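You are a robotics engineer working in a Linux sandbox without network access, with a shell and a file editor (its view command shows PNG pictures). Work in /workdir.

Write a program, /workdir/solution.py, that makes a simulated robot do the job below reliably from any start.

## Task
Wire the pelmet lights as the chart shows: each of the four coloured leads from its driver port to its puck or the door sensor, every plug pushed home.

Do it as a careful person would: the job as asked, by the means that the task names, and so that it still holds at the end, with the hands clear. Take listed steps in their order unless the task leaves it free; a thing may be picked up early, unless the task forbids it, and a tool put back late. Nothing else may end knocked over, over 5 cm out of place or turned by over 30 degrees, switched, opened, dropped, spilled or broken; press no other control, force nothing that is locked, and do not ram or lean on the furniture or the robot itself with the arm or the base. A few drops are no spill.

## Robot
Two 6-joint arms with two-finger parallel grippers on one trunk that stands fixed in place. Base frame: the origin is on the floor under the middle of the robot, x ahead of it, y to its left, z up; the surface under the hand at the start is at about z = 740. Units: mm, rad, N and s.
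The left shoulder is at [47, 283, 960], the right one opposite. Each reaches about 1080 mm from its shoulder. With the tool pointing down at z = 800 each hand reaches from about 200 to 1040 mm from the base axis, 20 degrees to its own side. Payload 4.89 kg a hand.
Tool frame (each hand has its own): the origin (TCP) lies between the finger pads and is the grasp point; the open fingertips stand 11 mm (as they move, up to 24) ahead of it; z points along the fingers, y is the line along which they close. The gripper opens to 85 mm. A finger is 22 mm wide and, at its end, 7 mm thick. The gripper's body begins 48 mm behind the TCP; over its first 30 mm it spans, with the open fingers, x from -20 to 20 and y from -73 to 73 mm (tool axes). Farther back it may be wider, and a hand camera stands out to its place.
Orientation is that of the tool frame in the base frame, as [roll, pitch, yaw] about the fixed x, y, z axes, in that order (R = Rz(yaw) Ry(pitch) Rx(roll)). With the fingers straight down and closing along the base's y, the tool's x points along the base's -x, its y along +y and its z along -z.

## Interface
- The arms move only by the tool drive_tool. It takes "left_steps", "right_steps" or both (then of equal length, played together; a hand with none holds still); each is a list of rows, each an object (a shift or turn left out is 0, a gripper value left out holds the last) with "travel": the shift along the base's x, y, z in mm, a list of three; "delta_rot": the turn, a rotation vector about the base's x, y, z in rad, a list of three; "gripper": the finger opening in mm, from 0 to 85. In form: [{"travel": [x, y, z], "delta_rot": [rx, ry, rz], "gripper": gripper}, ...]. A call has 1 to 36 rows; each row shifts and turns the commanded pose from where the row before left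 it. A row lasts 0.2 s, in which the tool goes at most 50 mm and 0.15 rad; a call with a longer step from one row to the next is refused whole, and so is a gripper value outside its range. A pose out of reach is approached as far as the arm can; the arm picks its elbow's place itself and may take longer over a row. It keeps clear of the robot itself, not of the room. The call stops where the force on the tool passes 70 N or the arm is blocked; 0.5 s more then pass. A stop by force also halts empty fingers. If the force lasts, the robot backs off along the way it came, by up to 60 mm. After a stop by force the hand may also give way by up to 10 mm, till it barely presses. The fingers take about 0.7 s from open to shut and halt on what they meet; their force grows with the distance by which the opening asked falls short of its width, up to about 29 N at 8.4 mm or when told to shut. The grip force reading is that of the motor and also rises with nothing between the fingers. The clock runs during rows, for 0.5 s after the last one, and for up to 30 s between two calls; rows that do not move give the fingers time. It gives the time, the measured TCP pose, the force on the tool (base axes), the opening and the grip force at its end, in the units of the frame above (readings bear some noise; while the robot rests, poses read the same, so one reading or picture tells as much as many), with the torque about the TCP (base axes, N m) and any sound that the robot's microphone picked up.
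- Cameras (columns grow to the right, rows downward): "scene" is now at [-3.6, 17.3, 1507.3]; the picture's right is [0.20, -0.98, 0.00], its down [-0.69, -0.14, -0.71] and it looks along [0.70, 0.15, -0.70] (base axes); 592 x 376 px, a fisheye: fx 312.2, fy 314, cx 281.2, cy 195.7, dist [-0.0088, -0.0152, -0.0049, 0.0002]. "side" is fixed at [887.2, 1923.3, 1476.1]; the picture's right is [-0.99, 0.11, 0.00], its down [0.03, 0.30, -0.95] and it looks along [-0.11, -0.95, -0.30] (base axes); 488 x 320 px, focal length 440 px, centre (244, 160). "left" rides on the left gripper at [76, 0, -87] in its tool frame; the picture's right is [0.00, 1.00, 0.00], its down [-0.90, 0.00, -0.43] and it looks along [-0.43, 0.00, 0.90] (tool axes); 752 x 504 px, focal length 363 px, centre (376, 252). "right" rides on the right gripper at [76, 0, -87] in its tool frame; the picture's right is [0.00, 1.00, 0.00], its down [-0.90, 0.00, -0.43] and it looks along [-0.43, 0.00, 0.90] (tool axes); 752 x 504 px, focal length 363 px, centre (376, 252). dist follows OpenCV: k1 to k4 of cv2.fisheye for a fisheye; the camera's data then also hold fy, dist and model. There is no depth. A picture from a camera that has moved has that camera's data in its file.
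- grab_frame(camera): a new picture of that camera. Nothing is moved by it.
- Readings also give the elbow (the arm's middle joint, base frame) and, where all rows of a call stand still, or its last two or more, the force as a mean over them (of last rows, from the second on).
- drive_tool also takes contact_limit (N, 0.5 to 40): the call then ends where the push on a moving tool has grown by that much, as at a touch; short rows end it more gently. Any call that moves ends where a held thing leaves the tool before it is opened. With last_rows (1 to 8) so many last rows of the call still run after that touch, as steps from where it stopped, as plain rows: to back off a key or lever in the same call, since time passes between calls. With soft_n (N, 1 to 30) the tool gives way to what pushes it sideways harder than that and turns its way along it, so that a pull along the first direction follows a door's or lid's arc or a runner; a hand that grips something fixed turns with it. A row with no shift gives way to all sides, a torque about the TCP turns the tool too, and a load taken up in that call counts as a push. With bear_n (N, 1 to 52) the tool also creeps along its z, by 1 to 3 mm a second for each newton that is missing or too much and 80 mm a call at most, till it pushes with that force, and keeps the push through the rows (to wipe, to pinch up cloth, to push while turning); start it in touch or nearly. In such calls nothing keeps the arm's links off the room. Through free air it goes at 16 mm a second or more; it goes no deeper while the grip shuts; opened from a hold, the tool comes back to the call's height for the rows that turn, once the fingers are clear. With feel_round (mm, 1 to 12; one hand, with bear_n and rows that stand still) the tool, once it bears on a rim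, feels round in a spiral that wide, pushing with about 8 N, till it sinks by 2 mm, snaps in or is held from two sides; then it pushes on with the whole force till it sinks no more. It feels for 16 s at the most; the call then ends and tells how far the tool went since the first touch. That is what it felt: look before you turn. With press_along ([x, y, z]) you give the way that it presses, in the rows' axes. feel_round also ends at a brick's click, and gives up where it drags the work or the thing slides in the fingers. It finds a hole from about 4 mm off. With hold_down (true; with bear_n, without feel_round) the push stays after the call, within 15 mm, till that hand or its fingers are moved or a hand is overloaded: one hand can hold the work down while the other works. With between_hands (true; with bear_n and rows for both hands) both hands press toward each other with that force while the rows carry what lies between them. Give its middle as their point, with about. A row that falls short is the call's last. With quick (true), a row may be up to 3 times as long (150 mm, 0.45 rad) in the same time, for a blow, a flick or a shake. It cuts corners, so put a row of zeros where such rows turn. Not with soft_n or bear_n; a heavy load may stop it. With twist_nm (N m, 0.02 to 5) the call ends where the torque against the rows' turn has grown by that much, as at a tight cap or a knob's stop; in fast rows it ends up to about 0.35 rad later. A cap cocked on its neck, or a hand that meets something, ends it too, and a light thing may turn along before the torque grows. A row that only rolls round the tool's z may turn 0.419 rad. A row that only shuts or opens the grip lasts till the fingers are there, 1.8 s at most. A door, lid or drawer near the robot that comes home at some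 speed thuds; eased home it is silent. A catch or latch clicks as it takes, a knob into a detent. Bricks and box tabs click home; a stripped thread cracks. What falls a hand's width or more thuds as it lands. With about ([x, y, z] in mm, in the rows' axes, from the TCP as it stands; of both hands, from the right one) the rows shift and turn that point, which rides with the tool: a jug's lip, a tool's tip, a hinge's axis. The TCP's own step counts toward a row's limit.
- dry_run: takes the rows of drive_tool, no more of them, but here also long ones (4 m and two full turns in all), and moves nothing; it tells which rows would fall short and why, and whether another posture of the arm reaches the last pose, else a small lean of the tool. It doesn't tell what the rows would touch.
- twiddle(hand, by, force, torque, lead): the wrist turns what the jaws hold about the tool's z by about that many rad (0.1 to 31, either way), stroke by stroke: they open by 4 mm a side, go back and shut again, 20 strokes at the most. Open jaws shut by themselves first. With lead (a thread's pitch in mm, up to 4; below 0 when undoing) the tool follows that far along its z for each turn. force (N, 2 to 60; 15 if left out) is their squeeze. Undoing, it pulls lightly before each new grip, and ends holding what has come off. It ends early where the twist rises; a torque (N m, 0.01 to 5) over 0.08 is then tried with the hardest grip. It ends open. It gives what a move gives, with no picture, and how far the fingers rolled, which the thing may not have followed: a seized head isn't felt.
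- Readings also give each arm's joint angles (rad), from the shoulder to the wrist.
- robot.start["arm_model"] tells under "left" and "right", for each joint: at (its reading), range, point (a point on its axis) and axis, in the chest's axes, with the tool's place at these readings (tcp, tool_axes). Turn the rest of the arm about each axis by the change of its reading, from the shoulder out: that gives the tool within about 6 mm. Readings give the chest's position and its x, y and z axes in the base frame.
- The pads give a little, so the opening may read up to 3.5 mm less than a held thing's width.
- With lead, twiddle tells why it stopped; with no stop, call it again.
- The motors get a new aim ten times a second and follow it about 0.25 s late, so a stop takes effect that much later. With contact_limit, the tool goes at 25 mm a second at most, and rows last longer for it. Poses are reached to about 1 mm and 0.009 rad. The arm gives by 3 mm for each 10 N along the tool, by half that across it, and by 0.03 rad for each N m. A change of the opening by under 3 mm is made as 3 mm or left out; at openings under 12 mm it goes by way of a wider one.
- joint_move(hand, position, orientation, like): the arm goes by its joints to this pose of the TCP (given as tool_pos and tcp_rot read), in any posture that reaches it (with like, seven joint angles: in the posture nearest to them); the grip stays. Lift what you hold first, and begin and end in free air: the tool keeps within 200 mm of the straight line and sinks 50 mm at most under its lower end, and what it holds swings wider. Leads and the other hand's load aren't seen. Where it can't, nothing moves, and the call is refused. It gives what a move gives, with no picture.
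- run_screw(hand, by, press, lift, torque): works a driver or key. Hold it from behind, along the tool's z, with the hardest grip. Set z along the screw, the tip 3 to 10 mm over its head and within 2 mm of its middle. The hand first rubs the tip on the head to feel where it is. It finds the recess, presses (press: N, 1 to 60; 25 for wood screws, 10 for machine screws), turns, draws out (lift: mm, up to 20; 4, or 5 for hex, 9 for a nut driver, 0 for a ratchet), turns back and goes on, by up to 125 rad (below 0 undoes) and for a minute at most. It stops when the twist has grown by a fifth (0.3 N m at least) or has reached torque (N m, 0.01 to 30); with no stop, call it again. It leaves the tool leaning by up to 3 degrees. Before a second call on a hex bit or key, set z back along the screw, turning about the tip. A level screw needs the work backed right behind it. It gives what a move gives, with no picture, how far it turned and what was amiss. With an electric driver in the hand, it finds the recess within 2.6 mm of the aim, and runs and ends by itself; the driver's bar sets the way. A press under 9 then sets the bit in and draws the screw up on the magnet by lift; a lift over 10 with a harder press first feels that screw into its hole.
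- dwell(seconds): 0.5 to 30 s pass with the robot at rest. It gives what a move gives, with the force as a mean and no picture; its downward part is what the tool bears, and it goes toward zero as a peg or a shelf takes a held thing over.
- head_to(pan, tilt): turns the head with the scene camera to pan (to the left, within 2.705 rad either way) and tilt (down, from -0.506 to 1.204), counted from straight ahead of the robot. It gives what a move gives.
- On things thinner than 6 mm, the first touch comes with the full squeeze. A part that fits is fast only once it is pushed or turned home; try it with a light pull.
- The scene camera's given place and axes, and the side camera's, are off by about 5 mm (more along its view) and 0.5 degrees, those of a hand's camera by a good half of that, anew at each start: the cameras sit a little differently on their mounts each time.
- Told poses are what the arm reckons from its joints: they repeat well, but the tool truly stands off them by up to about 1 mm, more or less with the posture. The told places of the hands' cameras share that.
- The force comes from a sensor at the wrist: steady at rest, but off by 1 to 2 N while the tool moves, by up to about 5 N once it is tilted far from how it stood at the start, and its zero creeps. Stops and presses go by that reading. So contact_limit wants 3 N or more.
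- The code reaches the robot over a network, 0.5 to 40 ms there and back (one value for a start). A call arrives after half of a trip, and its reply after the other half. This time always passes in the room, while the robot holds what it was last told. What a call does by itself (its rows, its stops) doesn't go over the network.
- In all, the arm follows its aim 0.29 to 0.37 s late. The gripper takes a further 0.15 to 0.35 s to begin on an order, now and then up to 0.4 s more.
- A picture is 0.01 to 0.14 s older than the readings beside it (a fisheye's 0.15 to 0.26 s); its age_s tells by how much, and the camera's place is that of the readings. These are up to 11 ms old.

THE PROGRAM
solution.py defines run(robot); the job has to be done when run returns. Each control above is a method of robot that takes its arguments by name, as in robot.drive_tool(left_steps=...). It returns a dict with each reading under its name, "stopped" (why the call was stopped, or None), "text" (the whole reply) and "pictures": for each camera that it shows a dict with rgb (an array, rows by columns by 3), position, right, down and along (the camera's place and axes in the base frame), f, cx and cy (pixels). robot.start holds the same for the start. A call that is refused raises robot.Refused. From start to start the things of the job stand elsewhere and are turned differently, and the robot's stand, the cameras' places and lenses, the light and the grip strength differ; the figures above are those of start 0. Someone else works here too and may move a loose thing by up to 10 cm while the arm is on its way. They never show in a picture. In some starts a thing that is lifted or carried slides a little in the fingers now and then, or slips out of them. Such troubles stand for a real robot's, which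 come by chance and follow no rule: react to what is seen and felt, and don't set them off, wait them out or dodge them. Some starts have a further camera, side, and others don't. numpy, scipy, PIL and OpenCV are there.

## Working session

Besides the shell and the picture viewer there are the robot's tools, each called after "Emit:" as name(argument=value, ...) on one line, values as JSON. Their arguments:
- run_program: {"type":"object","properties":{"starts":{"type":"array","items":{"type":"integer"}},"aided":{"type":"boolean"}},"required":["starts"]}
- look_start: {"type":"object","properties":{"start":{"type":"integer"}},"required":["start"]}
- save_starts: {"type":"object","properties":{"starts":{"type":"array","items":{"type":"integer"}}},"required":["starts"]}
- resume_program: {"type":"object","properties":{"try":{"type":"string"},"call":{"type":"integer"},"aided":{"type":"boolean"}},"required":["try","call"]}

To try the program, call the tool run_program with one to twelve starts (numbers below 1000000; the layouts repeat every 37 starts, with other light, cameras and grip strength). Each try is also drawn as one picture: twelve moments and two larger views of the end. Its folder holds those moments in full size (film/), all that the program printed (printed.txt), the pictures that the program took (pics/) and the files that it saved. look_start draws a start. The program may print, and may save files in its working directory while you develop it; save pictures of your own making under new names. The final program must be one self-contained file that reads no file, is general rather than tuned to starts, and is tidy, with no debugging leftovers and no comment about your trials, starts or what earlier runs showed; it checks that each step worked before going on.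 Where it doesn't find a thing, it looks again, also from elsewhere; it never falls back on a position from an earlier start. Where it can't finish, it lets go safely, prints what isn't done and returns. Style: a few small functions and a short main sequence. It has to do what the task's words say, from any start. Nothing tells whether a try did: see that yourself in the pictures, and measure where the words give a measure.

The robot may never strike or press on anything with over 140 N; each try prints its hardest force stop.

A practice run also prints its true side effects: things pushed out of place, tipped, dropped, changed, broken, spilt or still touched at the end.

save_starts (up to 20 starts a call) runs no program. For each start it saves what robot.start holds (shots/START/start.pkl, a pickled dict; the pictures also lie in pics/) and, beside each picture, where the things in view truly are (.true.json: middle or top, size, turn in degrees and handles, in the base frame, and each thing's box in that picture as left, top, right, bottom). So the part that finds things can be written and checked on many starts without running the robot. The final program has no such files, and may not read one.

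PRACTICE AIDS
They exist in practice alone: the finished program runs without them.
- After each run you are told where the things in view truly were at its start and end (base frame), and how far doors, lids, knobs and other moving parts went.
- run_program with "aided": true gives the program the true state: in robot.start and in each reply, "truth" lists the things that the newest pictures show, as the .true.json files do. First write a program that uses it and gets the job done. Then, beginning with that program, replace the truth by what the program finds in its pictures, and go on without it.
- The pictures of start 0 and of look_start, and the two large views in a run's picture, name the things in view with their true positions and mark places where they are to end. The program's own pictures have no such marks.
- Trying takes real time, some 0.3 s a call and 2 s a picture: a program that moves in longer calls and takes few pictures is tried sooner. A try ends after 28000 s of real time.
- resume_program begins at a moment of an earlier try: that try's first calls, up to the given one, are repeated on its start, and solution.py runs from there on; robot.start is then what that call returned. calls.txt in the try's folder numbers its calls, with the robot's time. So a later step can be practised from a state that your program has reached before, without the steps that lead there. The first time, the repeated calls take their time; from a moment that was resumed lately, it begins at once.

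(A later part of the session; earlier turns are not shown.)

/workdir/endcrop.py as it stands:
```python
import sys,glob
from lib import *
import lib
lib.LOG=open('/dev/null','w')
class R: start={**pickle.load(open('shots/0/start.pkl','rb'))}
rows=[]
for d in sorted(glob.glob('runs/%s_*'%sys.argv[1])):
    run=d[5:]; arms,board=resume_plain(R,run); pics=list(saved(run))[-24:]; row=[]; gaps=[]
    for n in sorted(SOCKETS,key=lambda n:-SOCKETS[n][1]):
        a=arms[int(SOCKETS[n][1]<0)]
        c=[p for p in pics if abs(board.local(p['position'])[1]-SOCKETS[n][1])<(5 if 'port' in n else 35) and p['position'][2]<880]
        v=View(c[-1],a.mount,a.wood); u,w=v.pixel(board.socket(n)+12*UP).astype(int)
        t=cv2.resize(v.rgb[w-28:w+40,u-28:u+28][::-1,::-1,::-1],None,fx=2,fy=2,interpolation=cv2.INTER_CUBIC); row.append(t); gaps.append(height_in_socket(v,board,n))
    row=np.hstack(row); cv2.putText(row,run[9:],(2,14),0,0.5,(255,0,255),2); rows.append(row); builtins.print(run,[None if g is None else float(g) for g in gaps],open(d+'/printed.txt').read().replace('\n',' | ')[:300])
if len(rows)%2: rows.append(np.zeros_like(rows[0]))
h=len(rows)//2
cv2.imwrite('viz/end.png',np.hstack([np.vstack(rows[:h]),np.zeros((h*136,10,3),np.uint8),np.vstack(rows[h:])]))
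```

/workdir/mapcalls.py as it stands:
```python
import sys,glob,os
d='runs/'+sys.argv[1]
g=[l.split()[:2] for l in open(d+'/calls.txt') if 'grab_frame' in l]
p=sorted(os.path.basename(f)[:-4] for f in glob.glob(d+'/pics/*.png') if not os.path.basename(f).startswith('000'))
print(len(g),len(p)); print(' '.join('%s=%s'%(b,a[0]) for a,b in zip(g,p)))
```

View /workdir/viz/end.png

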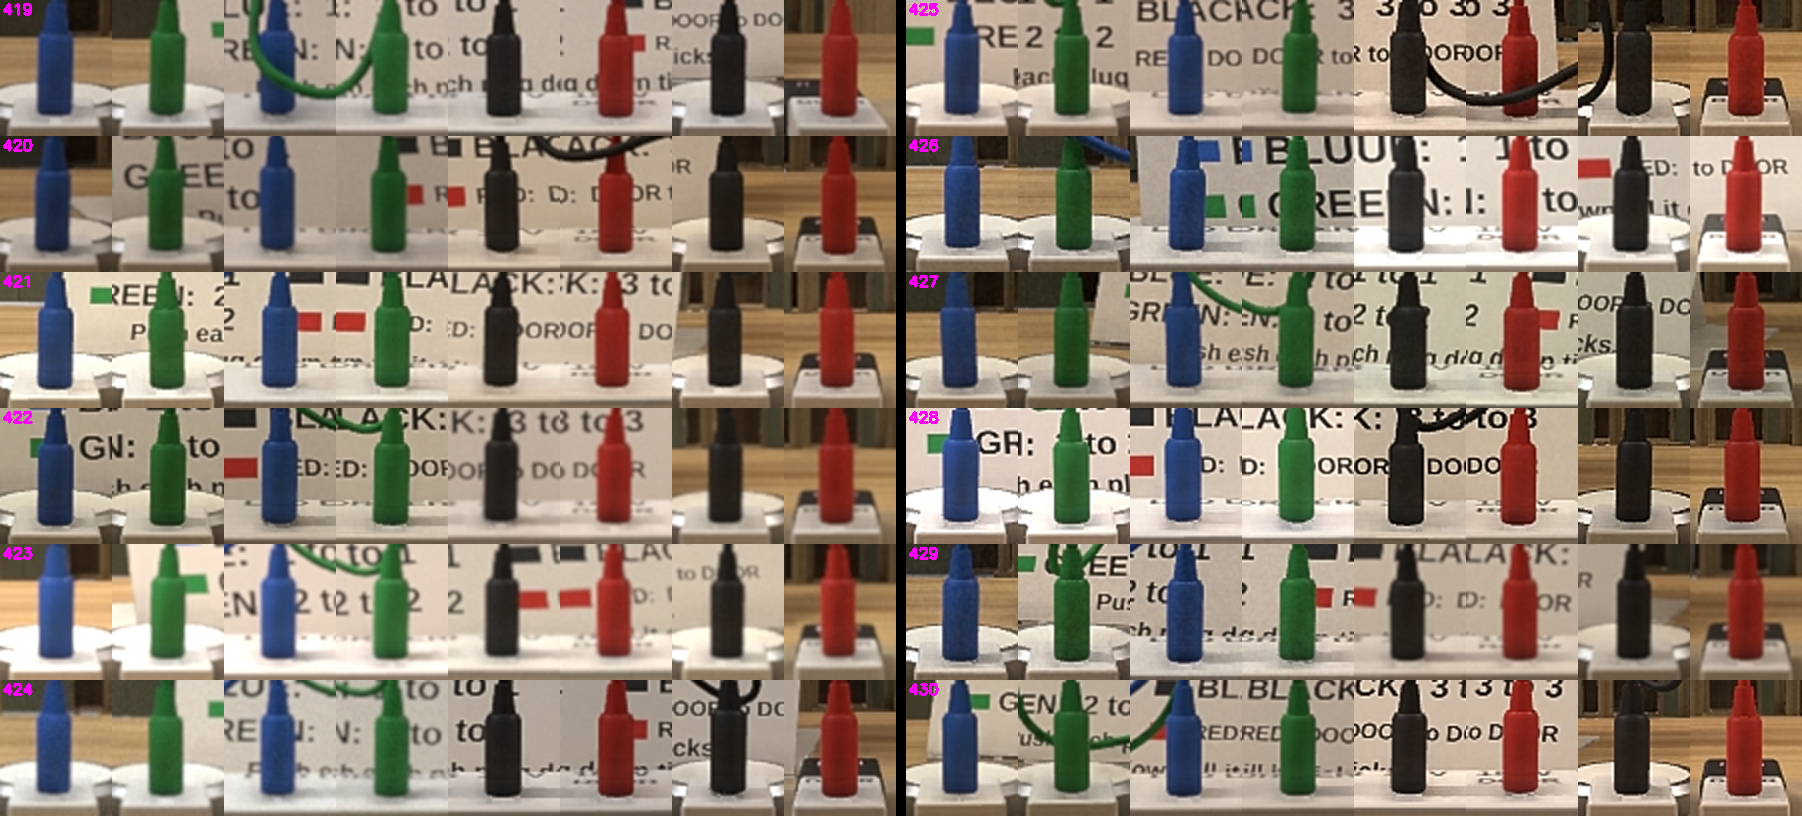

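View /workdir/viz/m.png

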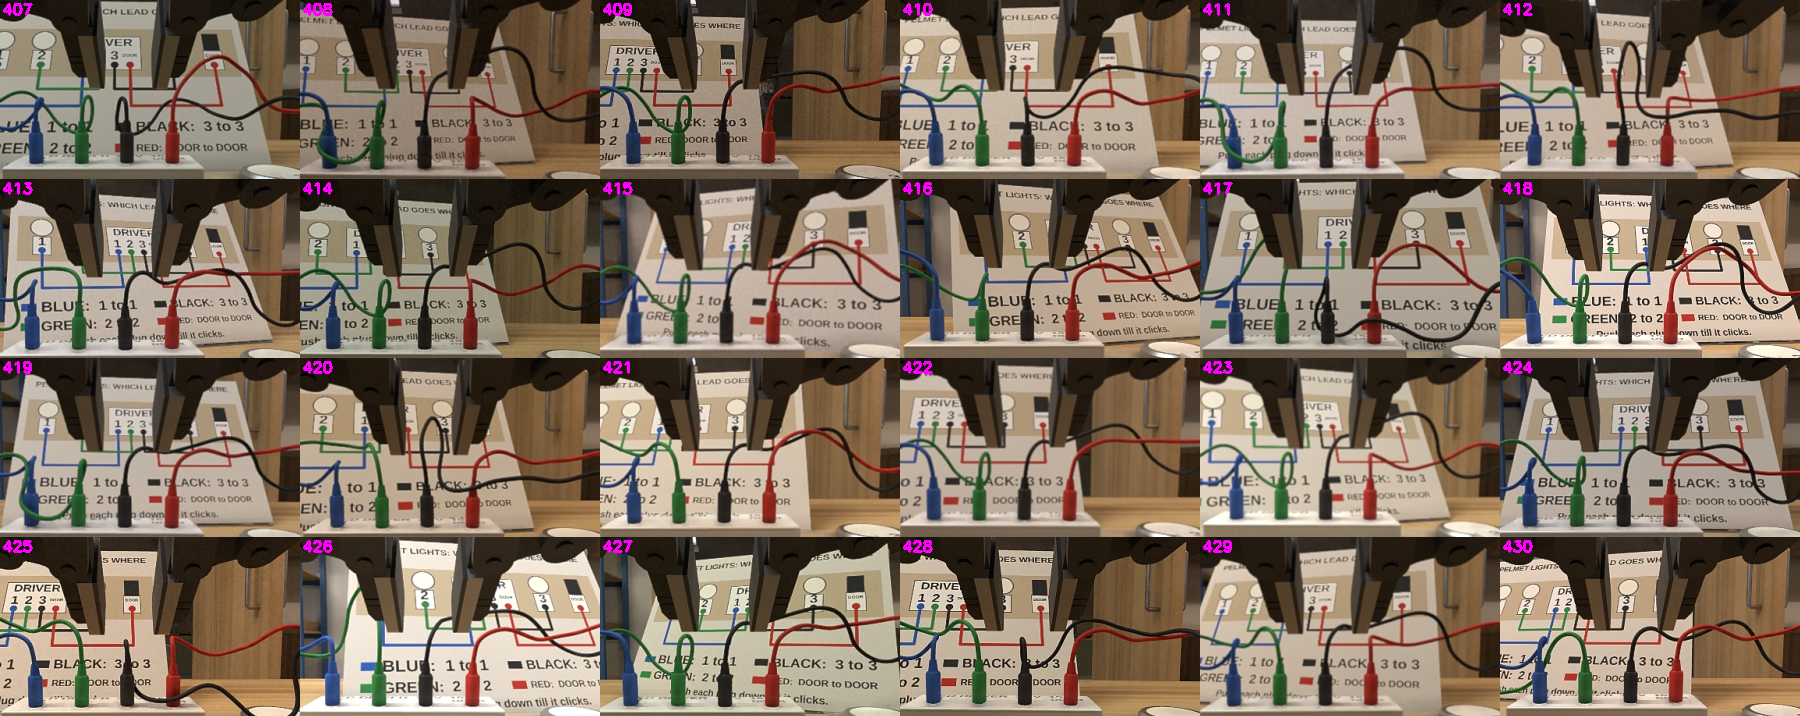

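Emit:
run_program(starts=[431,432,433,434,435,436,437,438,439,440,441,442])

```text
start 431: the program ran to its end; ended at 727 s after 442 calls; force stops 0; side effects: none; picture: runs/047_start431/film.png
truly, at the start (base frame, mm): blue lighting lead middle [698.0, -225.0, 744.0]; blue lead plug middle [643.0, -70.0, 746.0], turned -160.0 degrees; blue lead plug middle [746.0, -382.0, 746.0], turned 17.0 degrees; green lighting lead middle [736.0, 249.0, 743.0]; green lead plug middle [740.0, 82.0, 746.0], turned -180.0 degrees; green lead plug middle [738.0, 415.0, 746.0], turned 0.0 degrees; black lighting lead middle [653.0, 174.0, 743.0]; black lead plug middle [652.0, 7.0, 746.0], turned -179.0 degrees; black lead plug middle [646.0, 339.0, 746.0], turned 1.0 degrees; red lighting lead middle [674.0, -263.0, 744.0]; red lead plug middle [691.0, -100.0, 747.0], turned -30.0 degrees; red lead plug middle [657.0, -427.0, 746.0], turned -180.0 degrees
truly, at the end (base frame, mm): blue lighting lead middle [811.0, 175.0, 831.0]; blue lead plug middle [804.0, 50.0, 800.0], turned -33.0 degrees; green lighting lead middle [828.0, 103.0, 847.0]; green lead plug middle [804.0, 10.0, 801.0], turned -52.0 degrees; green lead plug middle [774.0, 160.0, 790.0], turned 4.0 degrees; black lighting lead middle [829.0, -123.0, 845.0]; black lead plug middle [774.0, -180.0, 790.0], turned -170.0 degrees; black lead plug middle [803.0, -30.0, 800.0], turned -125.0 degrees; red lighting lead middle [814.0, -181.0, 841.0]; red lead plug middle [803.0, -70.0, 798.0], turned 2.0 degrees; red lead plug middle [774.0, -290.0, 788.0], turned -142.0 degrees
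8 of 8 plugs are home.

start 432: the program ran to its end; ended at 721 s after 437 calls; force stops 0; side effects: none; picture: runs/047_start432/film.png
truly, at the start (base frame, mm): blue lighting lead middle [812.0, -433.0, 743.0]; blue lead plug middle [833.0, -269.0, 746.0], turned -6.0 degrees; blue lead plug middle [780.0, -596.0, 746.0], turned 171.0 degrees; green lighting lead middle [812.0, 73.0, 744.0]; green lead plug middle [783.0, -91.0, 746.0], turned -9.0 degrees; green lead plug middle [830.0, 236.0, 746.0], turned 175.0 degrees; black lighting lead middle [772.0, 108.0, 744.0]; black lead plug middle [829.0, -47.0, 747.0], turned -139.0 degrees; black lead plug middle [708.0, 259.0, 746.0], turned 20.0 degrees; red lighting lead middle [802.0, -336.0, 744.0]; red lead plug middle [799.0, -166.0, 746.0], turned 0.0 degrees; red lead plug middle [797.0, -505.0, 747.0], turned -157.0 degrees
truly, at the end (base frame, mm): blue lighting lead middle [912.0, 51.0, 831.0]; blue lead plug middle [904.0, -50.0, 800.0], turned -175.0 degrees; green lighting lead middle [900.0, -26.0, 836.0]; green lead plug middle [904.0, -90.0, 801.0], turned 81.0 degrees; green lead plug middle [874.0, 60.0, 791.0], turned -173.0 degrees; black lighting lead middle [925.0, -189.0, 827.0]; black lead plug middle [874.0, -280.0, 790.0], turned -54.0 degrees; black lead plug middle [904.0, -130.0, 800.0], turned -4.0 degrees; red lighting lead middle [914.0, -275.0, 837.0]; red lead plug middle [903.0, -170.0, 798.0], turned -9.0 degrees
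8 of 8 plugs are home.

start 433: the program ran to its end; ended at 785 s after 480 calls; force stops 0; side effects: none; picture: runs/047_start433/film.png
truly, at the start (base frame, mm): blue lighting lead middle [615.0, -139.0, 743.0]; blue lead plug middle [625.0, 27.0, 746.0], turned -5.0 degrees; blue lead plug middle [596.0, -305.0, 746.0], turned 175.0 degrees; green lighting lead middle [725.0, 246.0, 743.0]; green lead plug middle [724.0, 80.0, 746.0], turned 176.0 degrees; green lead plug middle [747.0, 412.0, 746.0], turned -4.0 degrees; black lighting lead middle [668.0, 321.0, 743.0]; black lead plug middle [671.0, 155.0, 746.0], turned -177.0 degrees; black lead plug middle [656.0, 487.0, 746.0], turned 2.0 degrees; red lighting lead middle [724.0, -203.0, 743.0]; red lead plug middle [703.0, -35.0, 746.0], turned 6.0 degrees; red lead plug middle [737.0, -370.0, 746.0], turned -174.0 degrees
truly, at the end (base frame, mm): blue lighting lead middle [811.0, 201.0, 832.0]; blue lead plug middle [803.0, 100.0, 800.0], turned -180.0 degrees; green lighting lead middle [826.0, 123.0, 852.0]; green lead plug middle [804.0, 60.0, 800.0], turned -169.0 degrees; green lead plug middle [774.0, 210.0, 790.0], turned 2.0 degrees; black lighting lead middle [796.0, -45.0, 809.0]; black lead plug middle [775.0, -130.0, 790.0], turned -52.0 degrees; black lead plug middle [803.0, 20.0, 800.0], turned 2.0 degrees; red lighting lead middle [813.0, -142.0, 839.0]; red lead plug middle [803.0, -20.0, 798.0], turned -145.0 degrees; red lead plug middle [774.0, -240.0, 788.0], turned 176.0 degrees
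8 of 8 plugs are home.

start 434: the program ran to its end; ended at 706 s after 403 calls; force stops 0; side effects: none; picture: runs/047_start434/film.png
truly, at the start (base frame, mm): blue lighting lead middle [666.0, -282.0, 743.0]; blue lead plug middle [665.0, -115.0, 746.0], turned -1.0 degrees; blue lead plug middle [659.0, -448.0, 746.0], turned 179.0 degrees; green lighting lead middle [696.0, 221.0, 743.0]; green lead plug middle [675.0, 56.0, 746.0], turned 174.0 degrees; green lead plug middle [709.0, 387.0, 746.0], turned -6.0 degrees; black lighting lead middle [643.0, 180.0, 743.0]; black lead plug middle [625.0, 14.0, 746.0], turned 175.0 degrees; black lead plug middle [652.0, 345.0, 746.0], turned -5.0 degrees; red lighting lead middle [722.0, -287.0, 743.0]; red lead plug middle [726.0, -117.0, 746.0], turned 4.0 degrees; red lead plug middle [752.0, -453.0, 746.0], turned -176.0 degrees
truly, at the end (base frame, mm): blue lighting lead middle [816.0, 174.0, 832.0]; blue lead plug middle [804.0, 50.0, 800.0], turned -54.0 degrees; green lighting lead middle [832.0, 74.0, 833.0]; green lead plug middle [803.0, 10.0, 801.0], turned -178.0 degrees; green lead plug middle [775.0, 160.0, 790.0], turned -131.0 degrees; black lighting lead middle [828.0, -127.0, 842.0]; black lead plug middle [775.0, -180.0, 790.0], turned -176.0 degrees; black lead plug middle [803.0, -30.0, 801.0], turned -141.0 degrees; red lighting lead middle [812.0, -177.0, 846.0]; red lead plug middle [804.0, -70.0, 798.0], turned -6.0 degrees; red lead plug middle [774.0, -290.0, 788.0], turned -176.0 degrees
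8 of 8 plugs are home.

start 435: the program ran to its end; ended at 677 s after 407 calls; force stops 0; side effects: none; picture: runs/047_start435/film.png
truly, at the start (base frame, mm): blue lighting lead middle [769.0, -367.0, 743.0]; blue lead plug middle [762.0, -200.0, 746.0], turned 4.0 degrees; blue lead plug middle [786.0, -532.0, 746.0], turned -176.0 degrees; green lighting lead middle [735.0, 74.0, 743.0]; green lead plug middle [745.0, -93.0, 746.0], turned -175.0 degrees; green lead plug middle [717.0, 239.0, 746.0], turned 4.0 degrees; black lighting lead middle [746.0, 193.0, 743.0]; black lead plug middle [721.0, 29.0, 746.0], turned -53.0 degrees; black lead plug middle [761.0, 358.0, 746.0], turned -7.0 degrees; red lighting lead middle [801.0, -293.0, 743.0]; red lead plug middle [803.0, -125.0, 746.0], turned -2.0 degrees
truly, at the end (base frame, mm): blue lighting lead middle [913.0, 107.0, 841.0]; blue lead plug middle [903.0, 0.0, 801.0], turned -178.0 degrees; green lighting lead middle [904.0, 23.0, 829.0]; green lead plug middle [904.0, -40.0, 800.0], turned -176.0 degrees; green lead plug middle [874.0, 110.0, 790.0], turned -125.0 degrees; black lighting lead middle [930.0, -176.0, 839.0]; black lead plug middle [875.0, -230.0, 790.0], turned -175.0 degrees; black lead plug middle [904.0, -80.0, 801.0], turned -137.0 degrees; red lighting lead middle [913.0, -241.0, 840.0]; red lead plug middle [903.0, -120.0, 798.0], turned -147.0 degrees
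8 of 8 plugs are home.

start 436: the program ran to its end; ended at 933 s after 540 calls; force stops 0; side effects: none; picture: runs/047_start436/film.png
truly, at the start (base frame, mm): blue lighting lead middle [584.0, -231.0, 743.0]; blue lead plug middle [569.0, -65.0, 746.0], turned 4.0 degrees; blue lead plug middle [590.0, -397.0, 746.0], turned -176.0 degrees; green lighting lead middle [652.0, 171.0, 743.0]; green lead plug middle [629.0, 6.0, 746.0], turned 174.0 degrees; green lead plug middle [659.0, 337.0, 746.0], turned -5.0 degrees; black lighting lead middle [639.0, 253.0, 744.0]; black lead plug middle [638.0, 86.0, 746.0], turned 176.0 degrees; black lead plug middle [662.0, 418.0, 746.0], turned -4.0 degrees; red lighting lead middle [698.0, -358.0, 743.0]; red lead plug middle [677.0, -190.0, 746.0], turned 10.0 degrees; red lead plug middle [732.0, -523.0, 746.0], turned -171.0 degrees; lighting chart middle [997.0, 46.0, 873.0], turned -75.0 degrees
truly, at the end (base frame, mm): blue lighting lead middle [766.0, 122.0, 830.0]; blue lead plug middle [753.0, 0.0, 800.0], turned -74.0 degrees; green lighting lead middle [770.0, 20.0, 829.0]; green lead plug middle [753.0, -40.0, 800.0], turned 176.0 degrees; green lead plug middle [724.0, 110.0, 790.0], turned -130.0 degrees; black lighting lead middle [726.0, -152.0, 838.0]; black lead plug middle [725.0, -230.0, 790.0], turned -165.0 degrees; black lead plug middle [753.0, -80.0, 800.0], turned 0.0 degrees; red lighting lead middle [763.0, -236.0, 847.0]; red lead plug middle [753.0, -120.0, 798.0], turned -59.0 degrees; red lead plug middle [724.0, -340.0, 788.0], turned -172.0 degrees
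Setback: the fingers came down on something
Setback: the fingers came down on something
Setback: the fingers came down on something
8 of 8 plugs are home.

start 437: the program ran to its end; ended at 816 s after 497 calls; force stops 0; side effects: none; picture: runs/047_start437/film.png
truly, at the start (base frame, mm): blue lighting lead middle [740.0, -297.0, 748.0]; blue lead plug middle [737.0, -132.0, 746.0], turned -2.0 degrees; blue lead plug middle [727.0, -464.0, 746.0], turned 178.0 degrees; green lighting lead middle [692.0, 85.0, 744.0]; green lead plug middle [666.0, -77.0, 746.0], turned 171.0 degrees; green lead plug middle [705.0, 246.0, 747.0], turned -33.0 degrees; black lighting lead middle [717.0, 163.0, 743.0]; black lead plug middle [725.0, -4.0, 746.0], turned -176.0 degrees; black lead plug middle [701.0, 328.0, 746.0], turned 4.0 degrees; red lighting lead middle [685.0, -367.0, 743.0]; red lead plug middle [681.0, -198.0, 746.0], turned 0.0 degrees; red lead plug middle [681.0, -535.0, 746.0], turned -180.0 degrees
truly, at the end (base frame, mm): blue lighting lead middle [810.0, 75.0, 833.0]; blue lead plug middle [804.0, -50.0, 800.0], turned -9.0 degrees; green lighting lead middle [832.0, -25.0, 835.0]; green lead plug middle [804.0, -90.0, 801.0], turned 178.0 degrees; green lead plug middle [774.0, 60.0, 790.0], turned -129.0 degrees; black lighting lead middle [820.0, -230.0, 839.0]; black lead plug middle [773.0, -280.0, 791.0], turned 178.0 degrees; black lead plug middle [803.0, -130.0, 800.0], turned -142.0 degrees; red lighting lead middle [817.0, -291.0, 841.0]; red lead plug middle [803.0, -170.0, 799.0], turned -140.0 degrees
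8 of 8 plugs are home.

start 438: the program ran to its end; ended at 680 s after 411 calls; force stops 0; side effects: none; picture: runs/047_start438/film.png
truly, at the start (base frame, mm): blue lighting lead middle [554.0, -166.0, 745.0]; blue lead plug middle [526.0, -2.0, 746.0], turned -170.0 degrees; blue lead plug middle [607.0, -324.0, 746.0], turned 22.0 degrees; green lighting lead middle [706.0, 294.0, 743.0]; green lead plug middle [666.0, 130.0, 746.0], turned 159.0 degrees; green lead plug middle [786.0, 440.0, 746.0], turned -21.0 degrees; black lighting lead middle [602.0, 244.0, 743.0]; black lead plug middle [571.0, 80.0, 746.0], turned 171.0 degrees; black lead plug middle [624.0, 409.0, 746.0], turned -9.0 degrees; red lighting lead middle [606.0, -209.0, 743.0]; red lead plug middle [640.0, -44.0, 746.0], turned -12.0 degrees; red lead plug middle [560.0, -371.0, 746.0], turned 166.0 degrees
truly, at the end (base frame, mm): blue lighting lead middle [763.0, 161.0, 845.0]; blue lead plug middle [753.0, 50.0, 800.0], turned -10.0 degrees; green lighting lead middle [758.0, 61.0, 846.0]; green lead plug middle [754.0, 10.0, 800.0], turned 170.0 degrees; green lead plug middle [725.0, 160.0, 790.0], turned 3.0 degrees; black lighting lead middle [778.0, -128.0, 839.0]; black lead plug middle [724.0, -180.0, 790.0], turned 174.0 degrees; black lead plug middle [754.0, -31.0, 800.0], turned -121.0 degrees; red lighting lead middle [764.0, -177.0, 842.0]; red lead plug middle [753.0, -70.0, 798.0], turned -3.0 degrees; red lead plug middle [724.0, -290.0, 788.0], turned -78.0 degrees
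8 of 8 plugs are home.

start 439: the program ran to its end; ended at 772 s after 447 calls; force stops 0; side effects: none; picture: runs/047_start439/film.png
truly, at the start (base frame, mm): blue lighting lead middle [670.0, -371.0, 748.0]; blue lead plug middle [611.0, -214.0, 746.0], turned 20.0 degrees; blue lead plug middle [722.0, -527.0, 746.0], turned -160.0 degrees; green lighting lead middle [679.0, 131.0, 743.0]; green lead plug middle [657.0, -34.0, 746.0], turned 168.0 degrees; green lead plug middle [725.0, 291.0, 746.0], turned -12.0 degrees; black lighting lead middle [616.0, 151.0, 743.0]; black lead plug middle [602.0, -16.0, 746.0], turned 177.0 degrees; black lead plug middle [622.0, 316.0, 746.0], turned -3.0 degrees; red lighting lead middle [686.0, -255.0, 743.0]; red lead plug middle [695.0, -85.0, 746.0], turned -4.0 degrees; red lead plug middle [671.0, -422.0, 746.0], turned 175.0 degrees
truly, at the end (base frame, mm): blue lighting lead middle [763.0, 68.0, 834.0]; blue lead plug middle [752.0, -50.0, 800.0], turned -52.0 degrees; green lighting lead middle [776.0, -25.0, 852.0]; green lead plug middle [753.0, -90.0, 800.0], turned 178.0 degrees; green lead plug middle [724.0, 60.0, 790.0], turned 1.0 degrees; black lighting lead middle [780.0, -226.0, 840.0]; black lead plug middle [724.0, -280.0, 790.0], turned -177.0 degrees; black lead plug middle [754.0, -130.0, 800.0], turned -125.0 degrees; red lighting lead middle [760.0, -293.0, 839.0]; red lead plug middle [753.0, -170.0, 798.0], turned -169.0 degrees; red lead plug middle [724.0, -390.0, 788.0], turned -177.0 degrees
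8 of 8 plugs are home.

start 440: the program ran to its end; ended at 836 s after 511 calls; force stops 0; side effects: none; picture: runs/047_start440/film.png
truly, at the start (base frame, mm): blue lighting lead middle [756.0, -122.0, 743.0]; blue lead plug middle [768.0, 43.0, 746.0], turned -2.0 degrees; blue lead plug middle [751.0, -289.0, 746.0], turned 177.0 degrees; green lighting lead middle [824.0, 288.0, 743.0]; green lead plug middle [830.0, 121.0, 746.0], turned -177.0 degrees; green lead plug middle [811.0, 453.0, 746.0], turned 3.0 degrees; black lighting lead middle [761.0, 296.0, 743.0]; black lead plug middle [781.0, 130.0, 746.0], turned -172.0 degrees; black lead plug middle [734.0, 460.0, 746.0], turned 8.0 degrees; red lighting lead middle [758.0, -48.0, 746.0]; red lead plug middle [746.0, 121.0, 746.0], turned 3.0 degrees; red lead plug middle [766.0, -216.0, 746.0], turned -177.0 degrees
truly, at the end (base frame, mm): blue lighting lead middle [924.0, 260.0, 840.0]; blue lead plug middle [903.0, 150.0, 800.0], turned -180.0 degrees; green lighting lead middle [924.0, 200.0, 845.0]; green lead plug middle [903.0, 110.0, 800.0], turned -12.0 degrees; green lead plug middle [874.0, 260.0, 790.0], turned -3.0 degrees; black lighting lead middle [894.0, 4.0, 809.0]; black lead plug middle [874.0, -81.0, 790.0], turned -50.0 degrees; black lead plug middle [903.0, 70.0, 800.0], turned -2.0 degrees; red lighting lead middle [913.0, -74.0, 837.0]; red lead plug middle [903.0, 30.0, 798.0], turned 7.0 degrees
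8 of 8 plugs are home.

start 441: the program ran to its end; ended at 706 s after 410 calls; force stops 0; side effects: none; picture: runs/047_start441/film.png
truly, at the start (base frame, mm): blue lighting lead middle [708.0, -202.0, 743.0]; blue lead plug middle [702.0, -36.0, 746.0], turned 1.0 degrees; blue lead plug middle [707.0, -369.0, 746.0], turned -179.0 degrees; green lighting lead middle [764.0, 214.0, 743.0]; green lead plug middle [753.0, 47.0, 746.0], turned 177.0 degrees; green lead plug middle [768.0, 379.0, 746.0], turned -2.0 degrees; black lighting lead middle [793.0, 347.0, 746.0]; black lead plug middle [795.0, 180.0, 746.0], turned 178.0 degrees; black lead plug middle [808.0, 512.0, 746.0], turned 175.0 degrees; red lighting lead middle [769.0, -162.0, 743.0]; red lead plug middle [788.0, 6.0, 746.0], turned -8.0 degrees; red lead plug middle [741.0, -328.0, 746.0], turned 172.0 degrees
truly, at the end (base frame, mm): blue lighting lead middle [864.0, 201.0, 832.0]; blue lead plug middle [853.0, 100.0, 800.0], turned 176.0 degrees; green lighting lead middle [855.0, 123.0, 827.0]; green lead plug middle [853.0, 60.0, 800.0], turned -179.0 degrees; green lead plug middle [825.0, 210.0, 790.0], turned -126.0 degrees; black lighting lead middle [871.0, -52.0, 851.0]; black lead plug middle [824.0, -130.0, 790.0], turned -124.0 degrees; black lead plug middle [853.0, 20.0, 800.0], turned -6.0 degrees; red lighting lead middle [862.0, -143.0, 840.0]; red lead plug middle [853.0, -20.0, 798.0], turned -145.0 degrees; red lead plug middle [824.0, -240.0, 788.0], turned 178.0 degrees
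8 of 8 plugs are home.

start 442: the program ran to its end; ended at 772 s after 440 calls; force stops 0; side effects: none; picture: runs/047_start442/film.png
truly, at the start (base frame, mm): blue lighting lead middle [668.0, -348.0, 743.0]; blue lead plug middle [660.0, -182.0, 746.0], turned 1.0 degrees; blue lead plug middle [669.0, -515.0, 746.0], turned -178.0 degrees; green lighting lead middle [715.0, 193.0, 744.0]; green lead plug middle [743.0, 29.0, 746.0], turned 12.0 degrees; green lead plug middle [678.0, 355.0, 746.0], turned -169.0 degrees; black lighting lead middle [720.0, 140.0, 743.0]; black lead plug middle [681.0, -22.0, 746.0], turned 168.0 degrees; black lead plug middle [746.0, 305.0, 746.0], turned -12.0 degrees; red lighting lead middle [710.0, -272.0, 743.0]; red lead plug middle [708.0, -103.0, 746.0], turned -1.0 degrees; red lead plug middle [705.0, -440.0, 746.0], turned 180.0 degrees
truly, at the end (base frame, mm): blue lighting lead middle [815.0, 101.0, 832.0]; blue lead plug middle [803.0, 0.0, 801.0], turned 180.0 degrees; green lighting lead middle [827.0, 57.0, 835.0]; green lead plug middle [803.0, -40.0, 800.0], turned -9.0 degrees; green lead plug middle [774.0, 110.0, 790.0], turned -8.0 degrees; black lighting lead middle [824.0, -173.0, 845.0]; black lead plug middle [774.0, -230.0, 790.0], turned -179.0 degrees; black lead plug middle [804.0, -81.0, 800.0], turned -147.0 degrees; red lighting lead middle [819.0, -229.0, 841.0]; red lead plug middle [803.0, -120.0, 798.0], turned -4.0 degrees; red lead plug middle [774.0, -340.0, 788.0], turned -96.0 degrees
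8 of 8 plugs are home.
```

```bash
cd /workdir; python3 endcrop.py 047; python3 mapcalls.py 047_start436 | cut -c1-2500
```

```text
047_start431 [0.5, 0.0, 0.0, 1.5, 0.5, 0.0, -0.75, -1.0] 8 of 8 plugs are home. | 
047_start432 [1.0, 1.25, 0.5, 1.25, 0.5, 0.0, -1.0, 0.0] 8 of 8 plugs are home. | 
047_start433 [0.75, 1.0, 0.5, 1.0, -1.0, -0.5, -1.0, -0.25] 8 of 8 plugs are home. | 
047_start434 [0.25, 0.75, -0.25, 1.0, 1.0, 1.0, 0.75, 1.0] 8 of 8 plugs are home. | 
047_start435 [1.25, 0.75, 1.25, 1.0, 0.25, -0.5, 0.25, 0.25] 8 of 8 plugs are home. | 
047_start436 [0.25, 0.0, -0.25, 1.0, -0.75, -0.75, 0.0, 0.5] Setback: the fingers came down on something | Setback: the fingers came down on something | Setback: the fingers came down on something | 8 of 8 plugs are home. | 
047_start437 [0.75, 0.5, 0.25, 0.75, -0.75, 0.25, 0.25, 0.5] 8 of 8 plugs are home. | 
047_start438 [0.25, 0.5, 1.25, 0.5, 0.0, -0.25, -1.5, 0.25] 8 of 8 plugs are home. | 
047_start439 [1.0, 1.0, 0.25, 0.25, 0.5, -0.5, -1.5, 0.5] 8 of 8 plugs are home. | 
047_start440 [1.25, 0.5, 0.75, 0.5, -1.5, 0.5, -1.25, -0.5] 8 of 8 plugs are home. | 
047_start441 [1.25, 0.5, 0.25, 0.5, -0.75, 0.25, 0.5, 1.5] 8 of 8 plugs are home. | 
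047_start442 [0.75, 1.0, 1.25, 1.0, -0.5, 0.5, -0.5, 1.25] 8 of 8 plugs are home. | 
132 132
001_left=1 002_right=2 007_left=6 010_left=8 012_left=10 014_left=12 017_left=14 019_left=16 023_right=19 026_right=21 028_right=23 030_right=25 033_right=27 035_right=29 039_left=32 043_right=35 047_left=38 049_left=40 053_right=43 055_right=45 059_right=48 061_right=50 063_right=52 106_right=87 116_right=95 119_left=98 122_left=100 125_right=103 128_right=105 131_right=108 133_right=110 136_right=112 161_right=134 164_left=137 166_left=139 170_right=142 172_right=144 175_left=147 177_left=149 180_left=151 211_left=179 220_left=187 223_left=190 225_left=192 229_right=195 231_right=197 234_left=200 236_left=202 238_left=204 246_left=211 248_left=213 252_right=216 254_right=218 257_left=221 259_left=223 261_left=225 269_left=232 271_left=234 274_right=237 276_right=239 280_left=242 282_left=244 284_left=246 291_left=252 293_left=254 296_right=257 298_right=259 301_left=262 303_left=264 305_left=266 318_left=278 321_left=280 324_right=283 326_right=285 329_left=288 331_left=290 333_left=292 346_left=304 348_left=306 352_right=309 354_right=311 357_left=314 359_left=316 361_left=318 374_left=330 376_left=332 379_right=335 381_right=337 384_left=340 386_left=342 389_left=344 411_left=365 414_left=368 416_left=370 419_right=373 421_right=375 424_left=378 426_left=380 428_left=382 453_left=405 456_left=408 458_left=410 461_right=413 463_right=415 466_right=418 468_right=420 471_right=422 491_right=442 494_left=445 497_left=447 500_right=450 502_right=452 505_left=455 507_left=457 509_left=459 532_left=481 535_left=484 537_left=486 540_right=489 542_right=491 545_left=494 547_left=496 550_left=498 571_left=519 575_left=523 577_left=525 579_left=527 581_left=529 586_right=533 588_right=535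 590_right=537 592_right=539
```

View /workdir/viz/end.png

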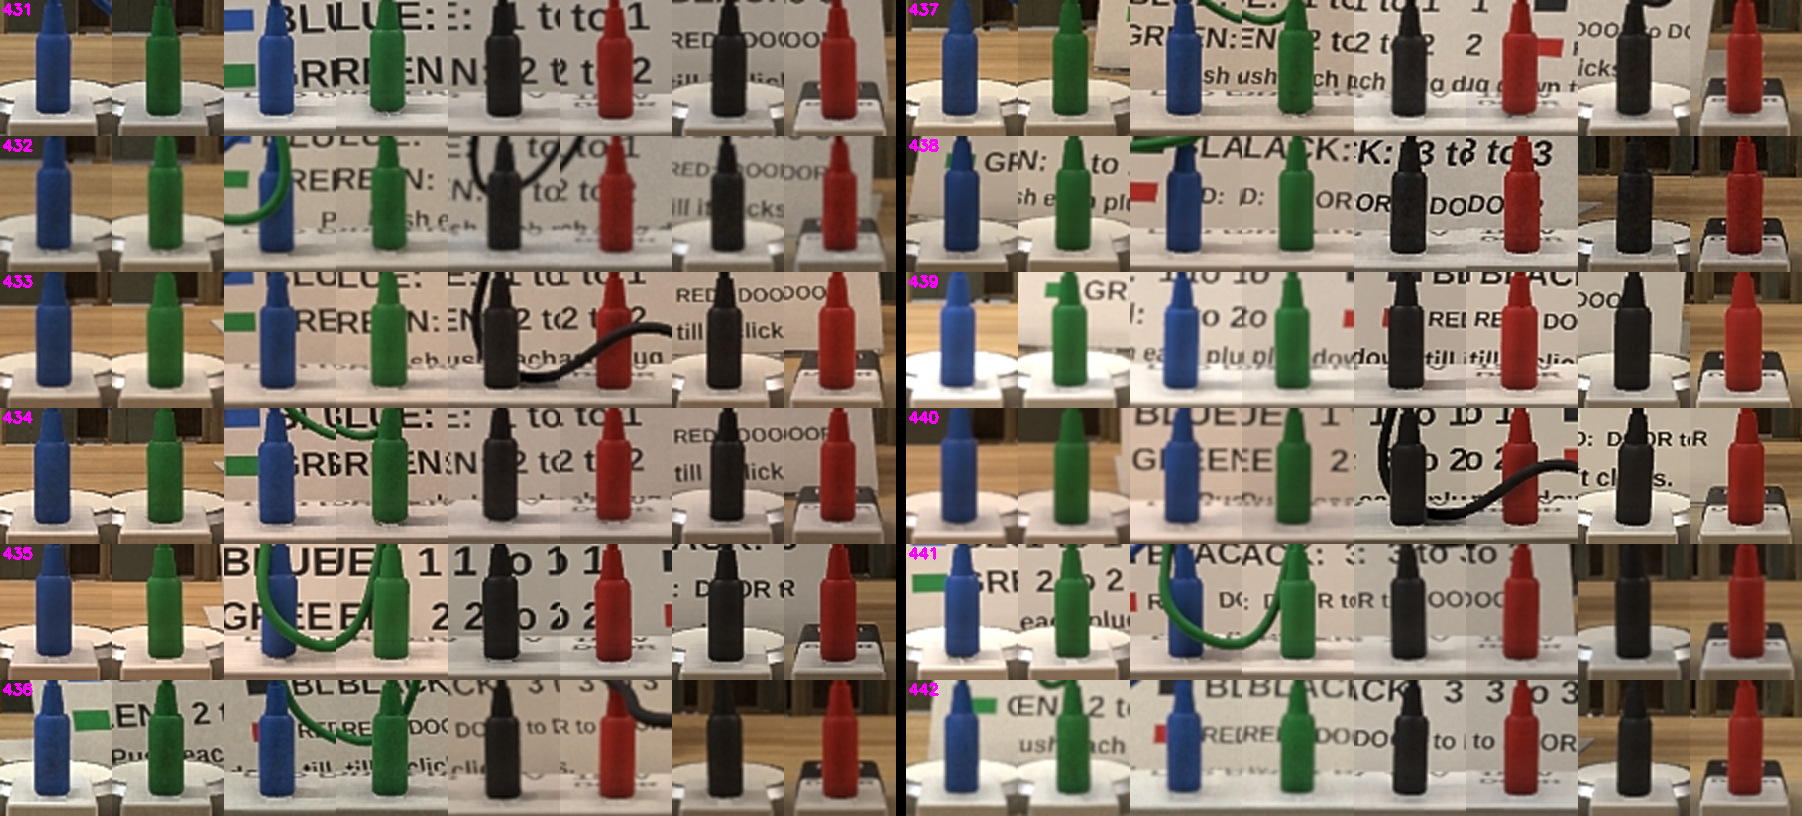

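```bash
cd /workdir; python3 - <<'EOF'
import cv2,numpy as np
d='/workdir/runs/047_start436/pics/'
ims=[]
for n in ('238_left','261_left','284_left','305_left','333_left','361_left'):
    im=cv2.imread(d+n+'.png')[60:340,126:626]; cv2.putText(im,n,(2,14),0,0.5,(255,0,255),2); ims.append(im)
cv2.imwrite('/workdir/viz/m.png',np.vstack([np.hstack(ims[:3]),np.hstack(ims[3:])]))
EOF
cmp solution.py old/solution_run045.py && echo "unchanged since validation"; grep -n "#" solution.py; grep -n -i "start [0-9]\|trial\|debug\|pickle\|open(" solution.py; tail -22 solution.py
```

```text
unchanged since validation
20:# The board's frame: x towards the chart, y to the left, z up from the table; the origin lies in front of the
21:# driver's middle, in line with the pucks' sockets.
26:# The board and what stands on it, as boxes: near, far, right, left, top.
31:# The chart: each lead's left and right socket.
35:# The hand camera's place in the tool's frame, and a line of sight that passes clear above the fingers.
            print("Setback:", trouble)
    return None


def finish(arms, home):
    """Takes the hands clear and tells what is not done."""
    for arm in arms:
        try:
            let_go([arm])
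        except Trouble as trouble:
            print("Setback:", trouble)
    for name in sorted(set(SOCKETS) - home):
        print(f"Not done: no {colour_for(name)} plug has clicked home in {name}.")
    print(f"{len(home)} of {len(SOCKETS)} plugs are home.")


def run(robot):
    arms = [Arm(robot, "left"), Arm(robot, "right")]
    board = set_up(arms)
    if board:
        wire(arms, board)
    finish(arms, board.home if board else set())
```

View /workdir/viz/m.png

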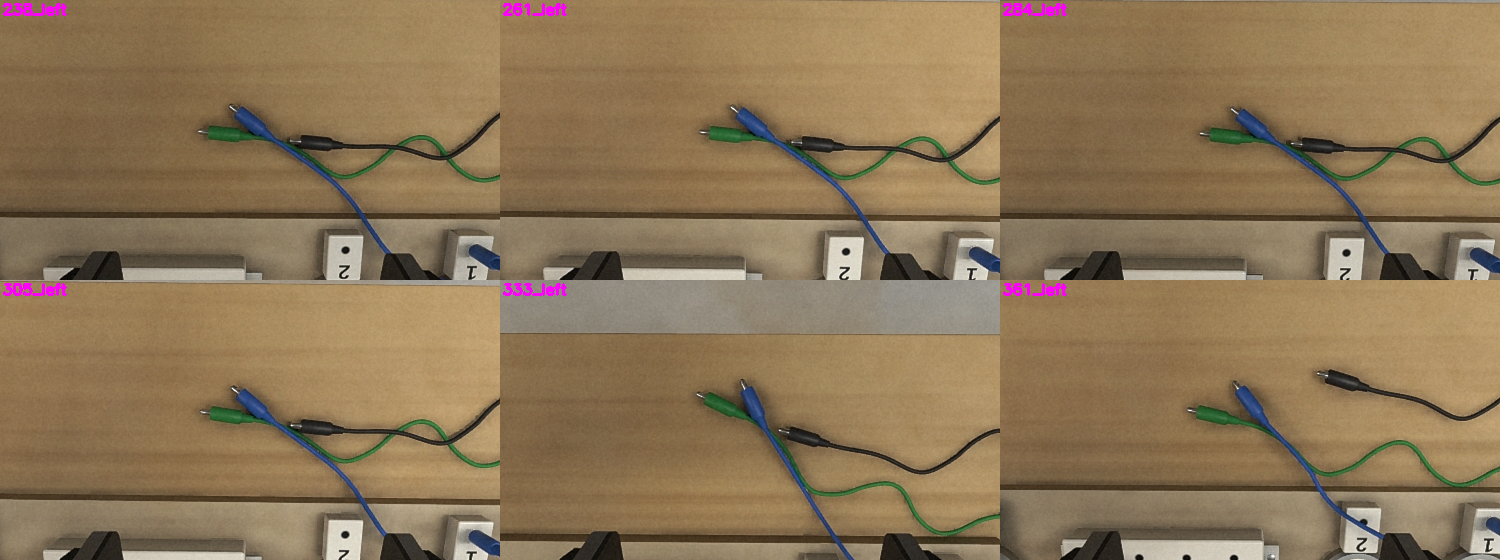

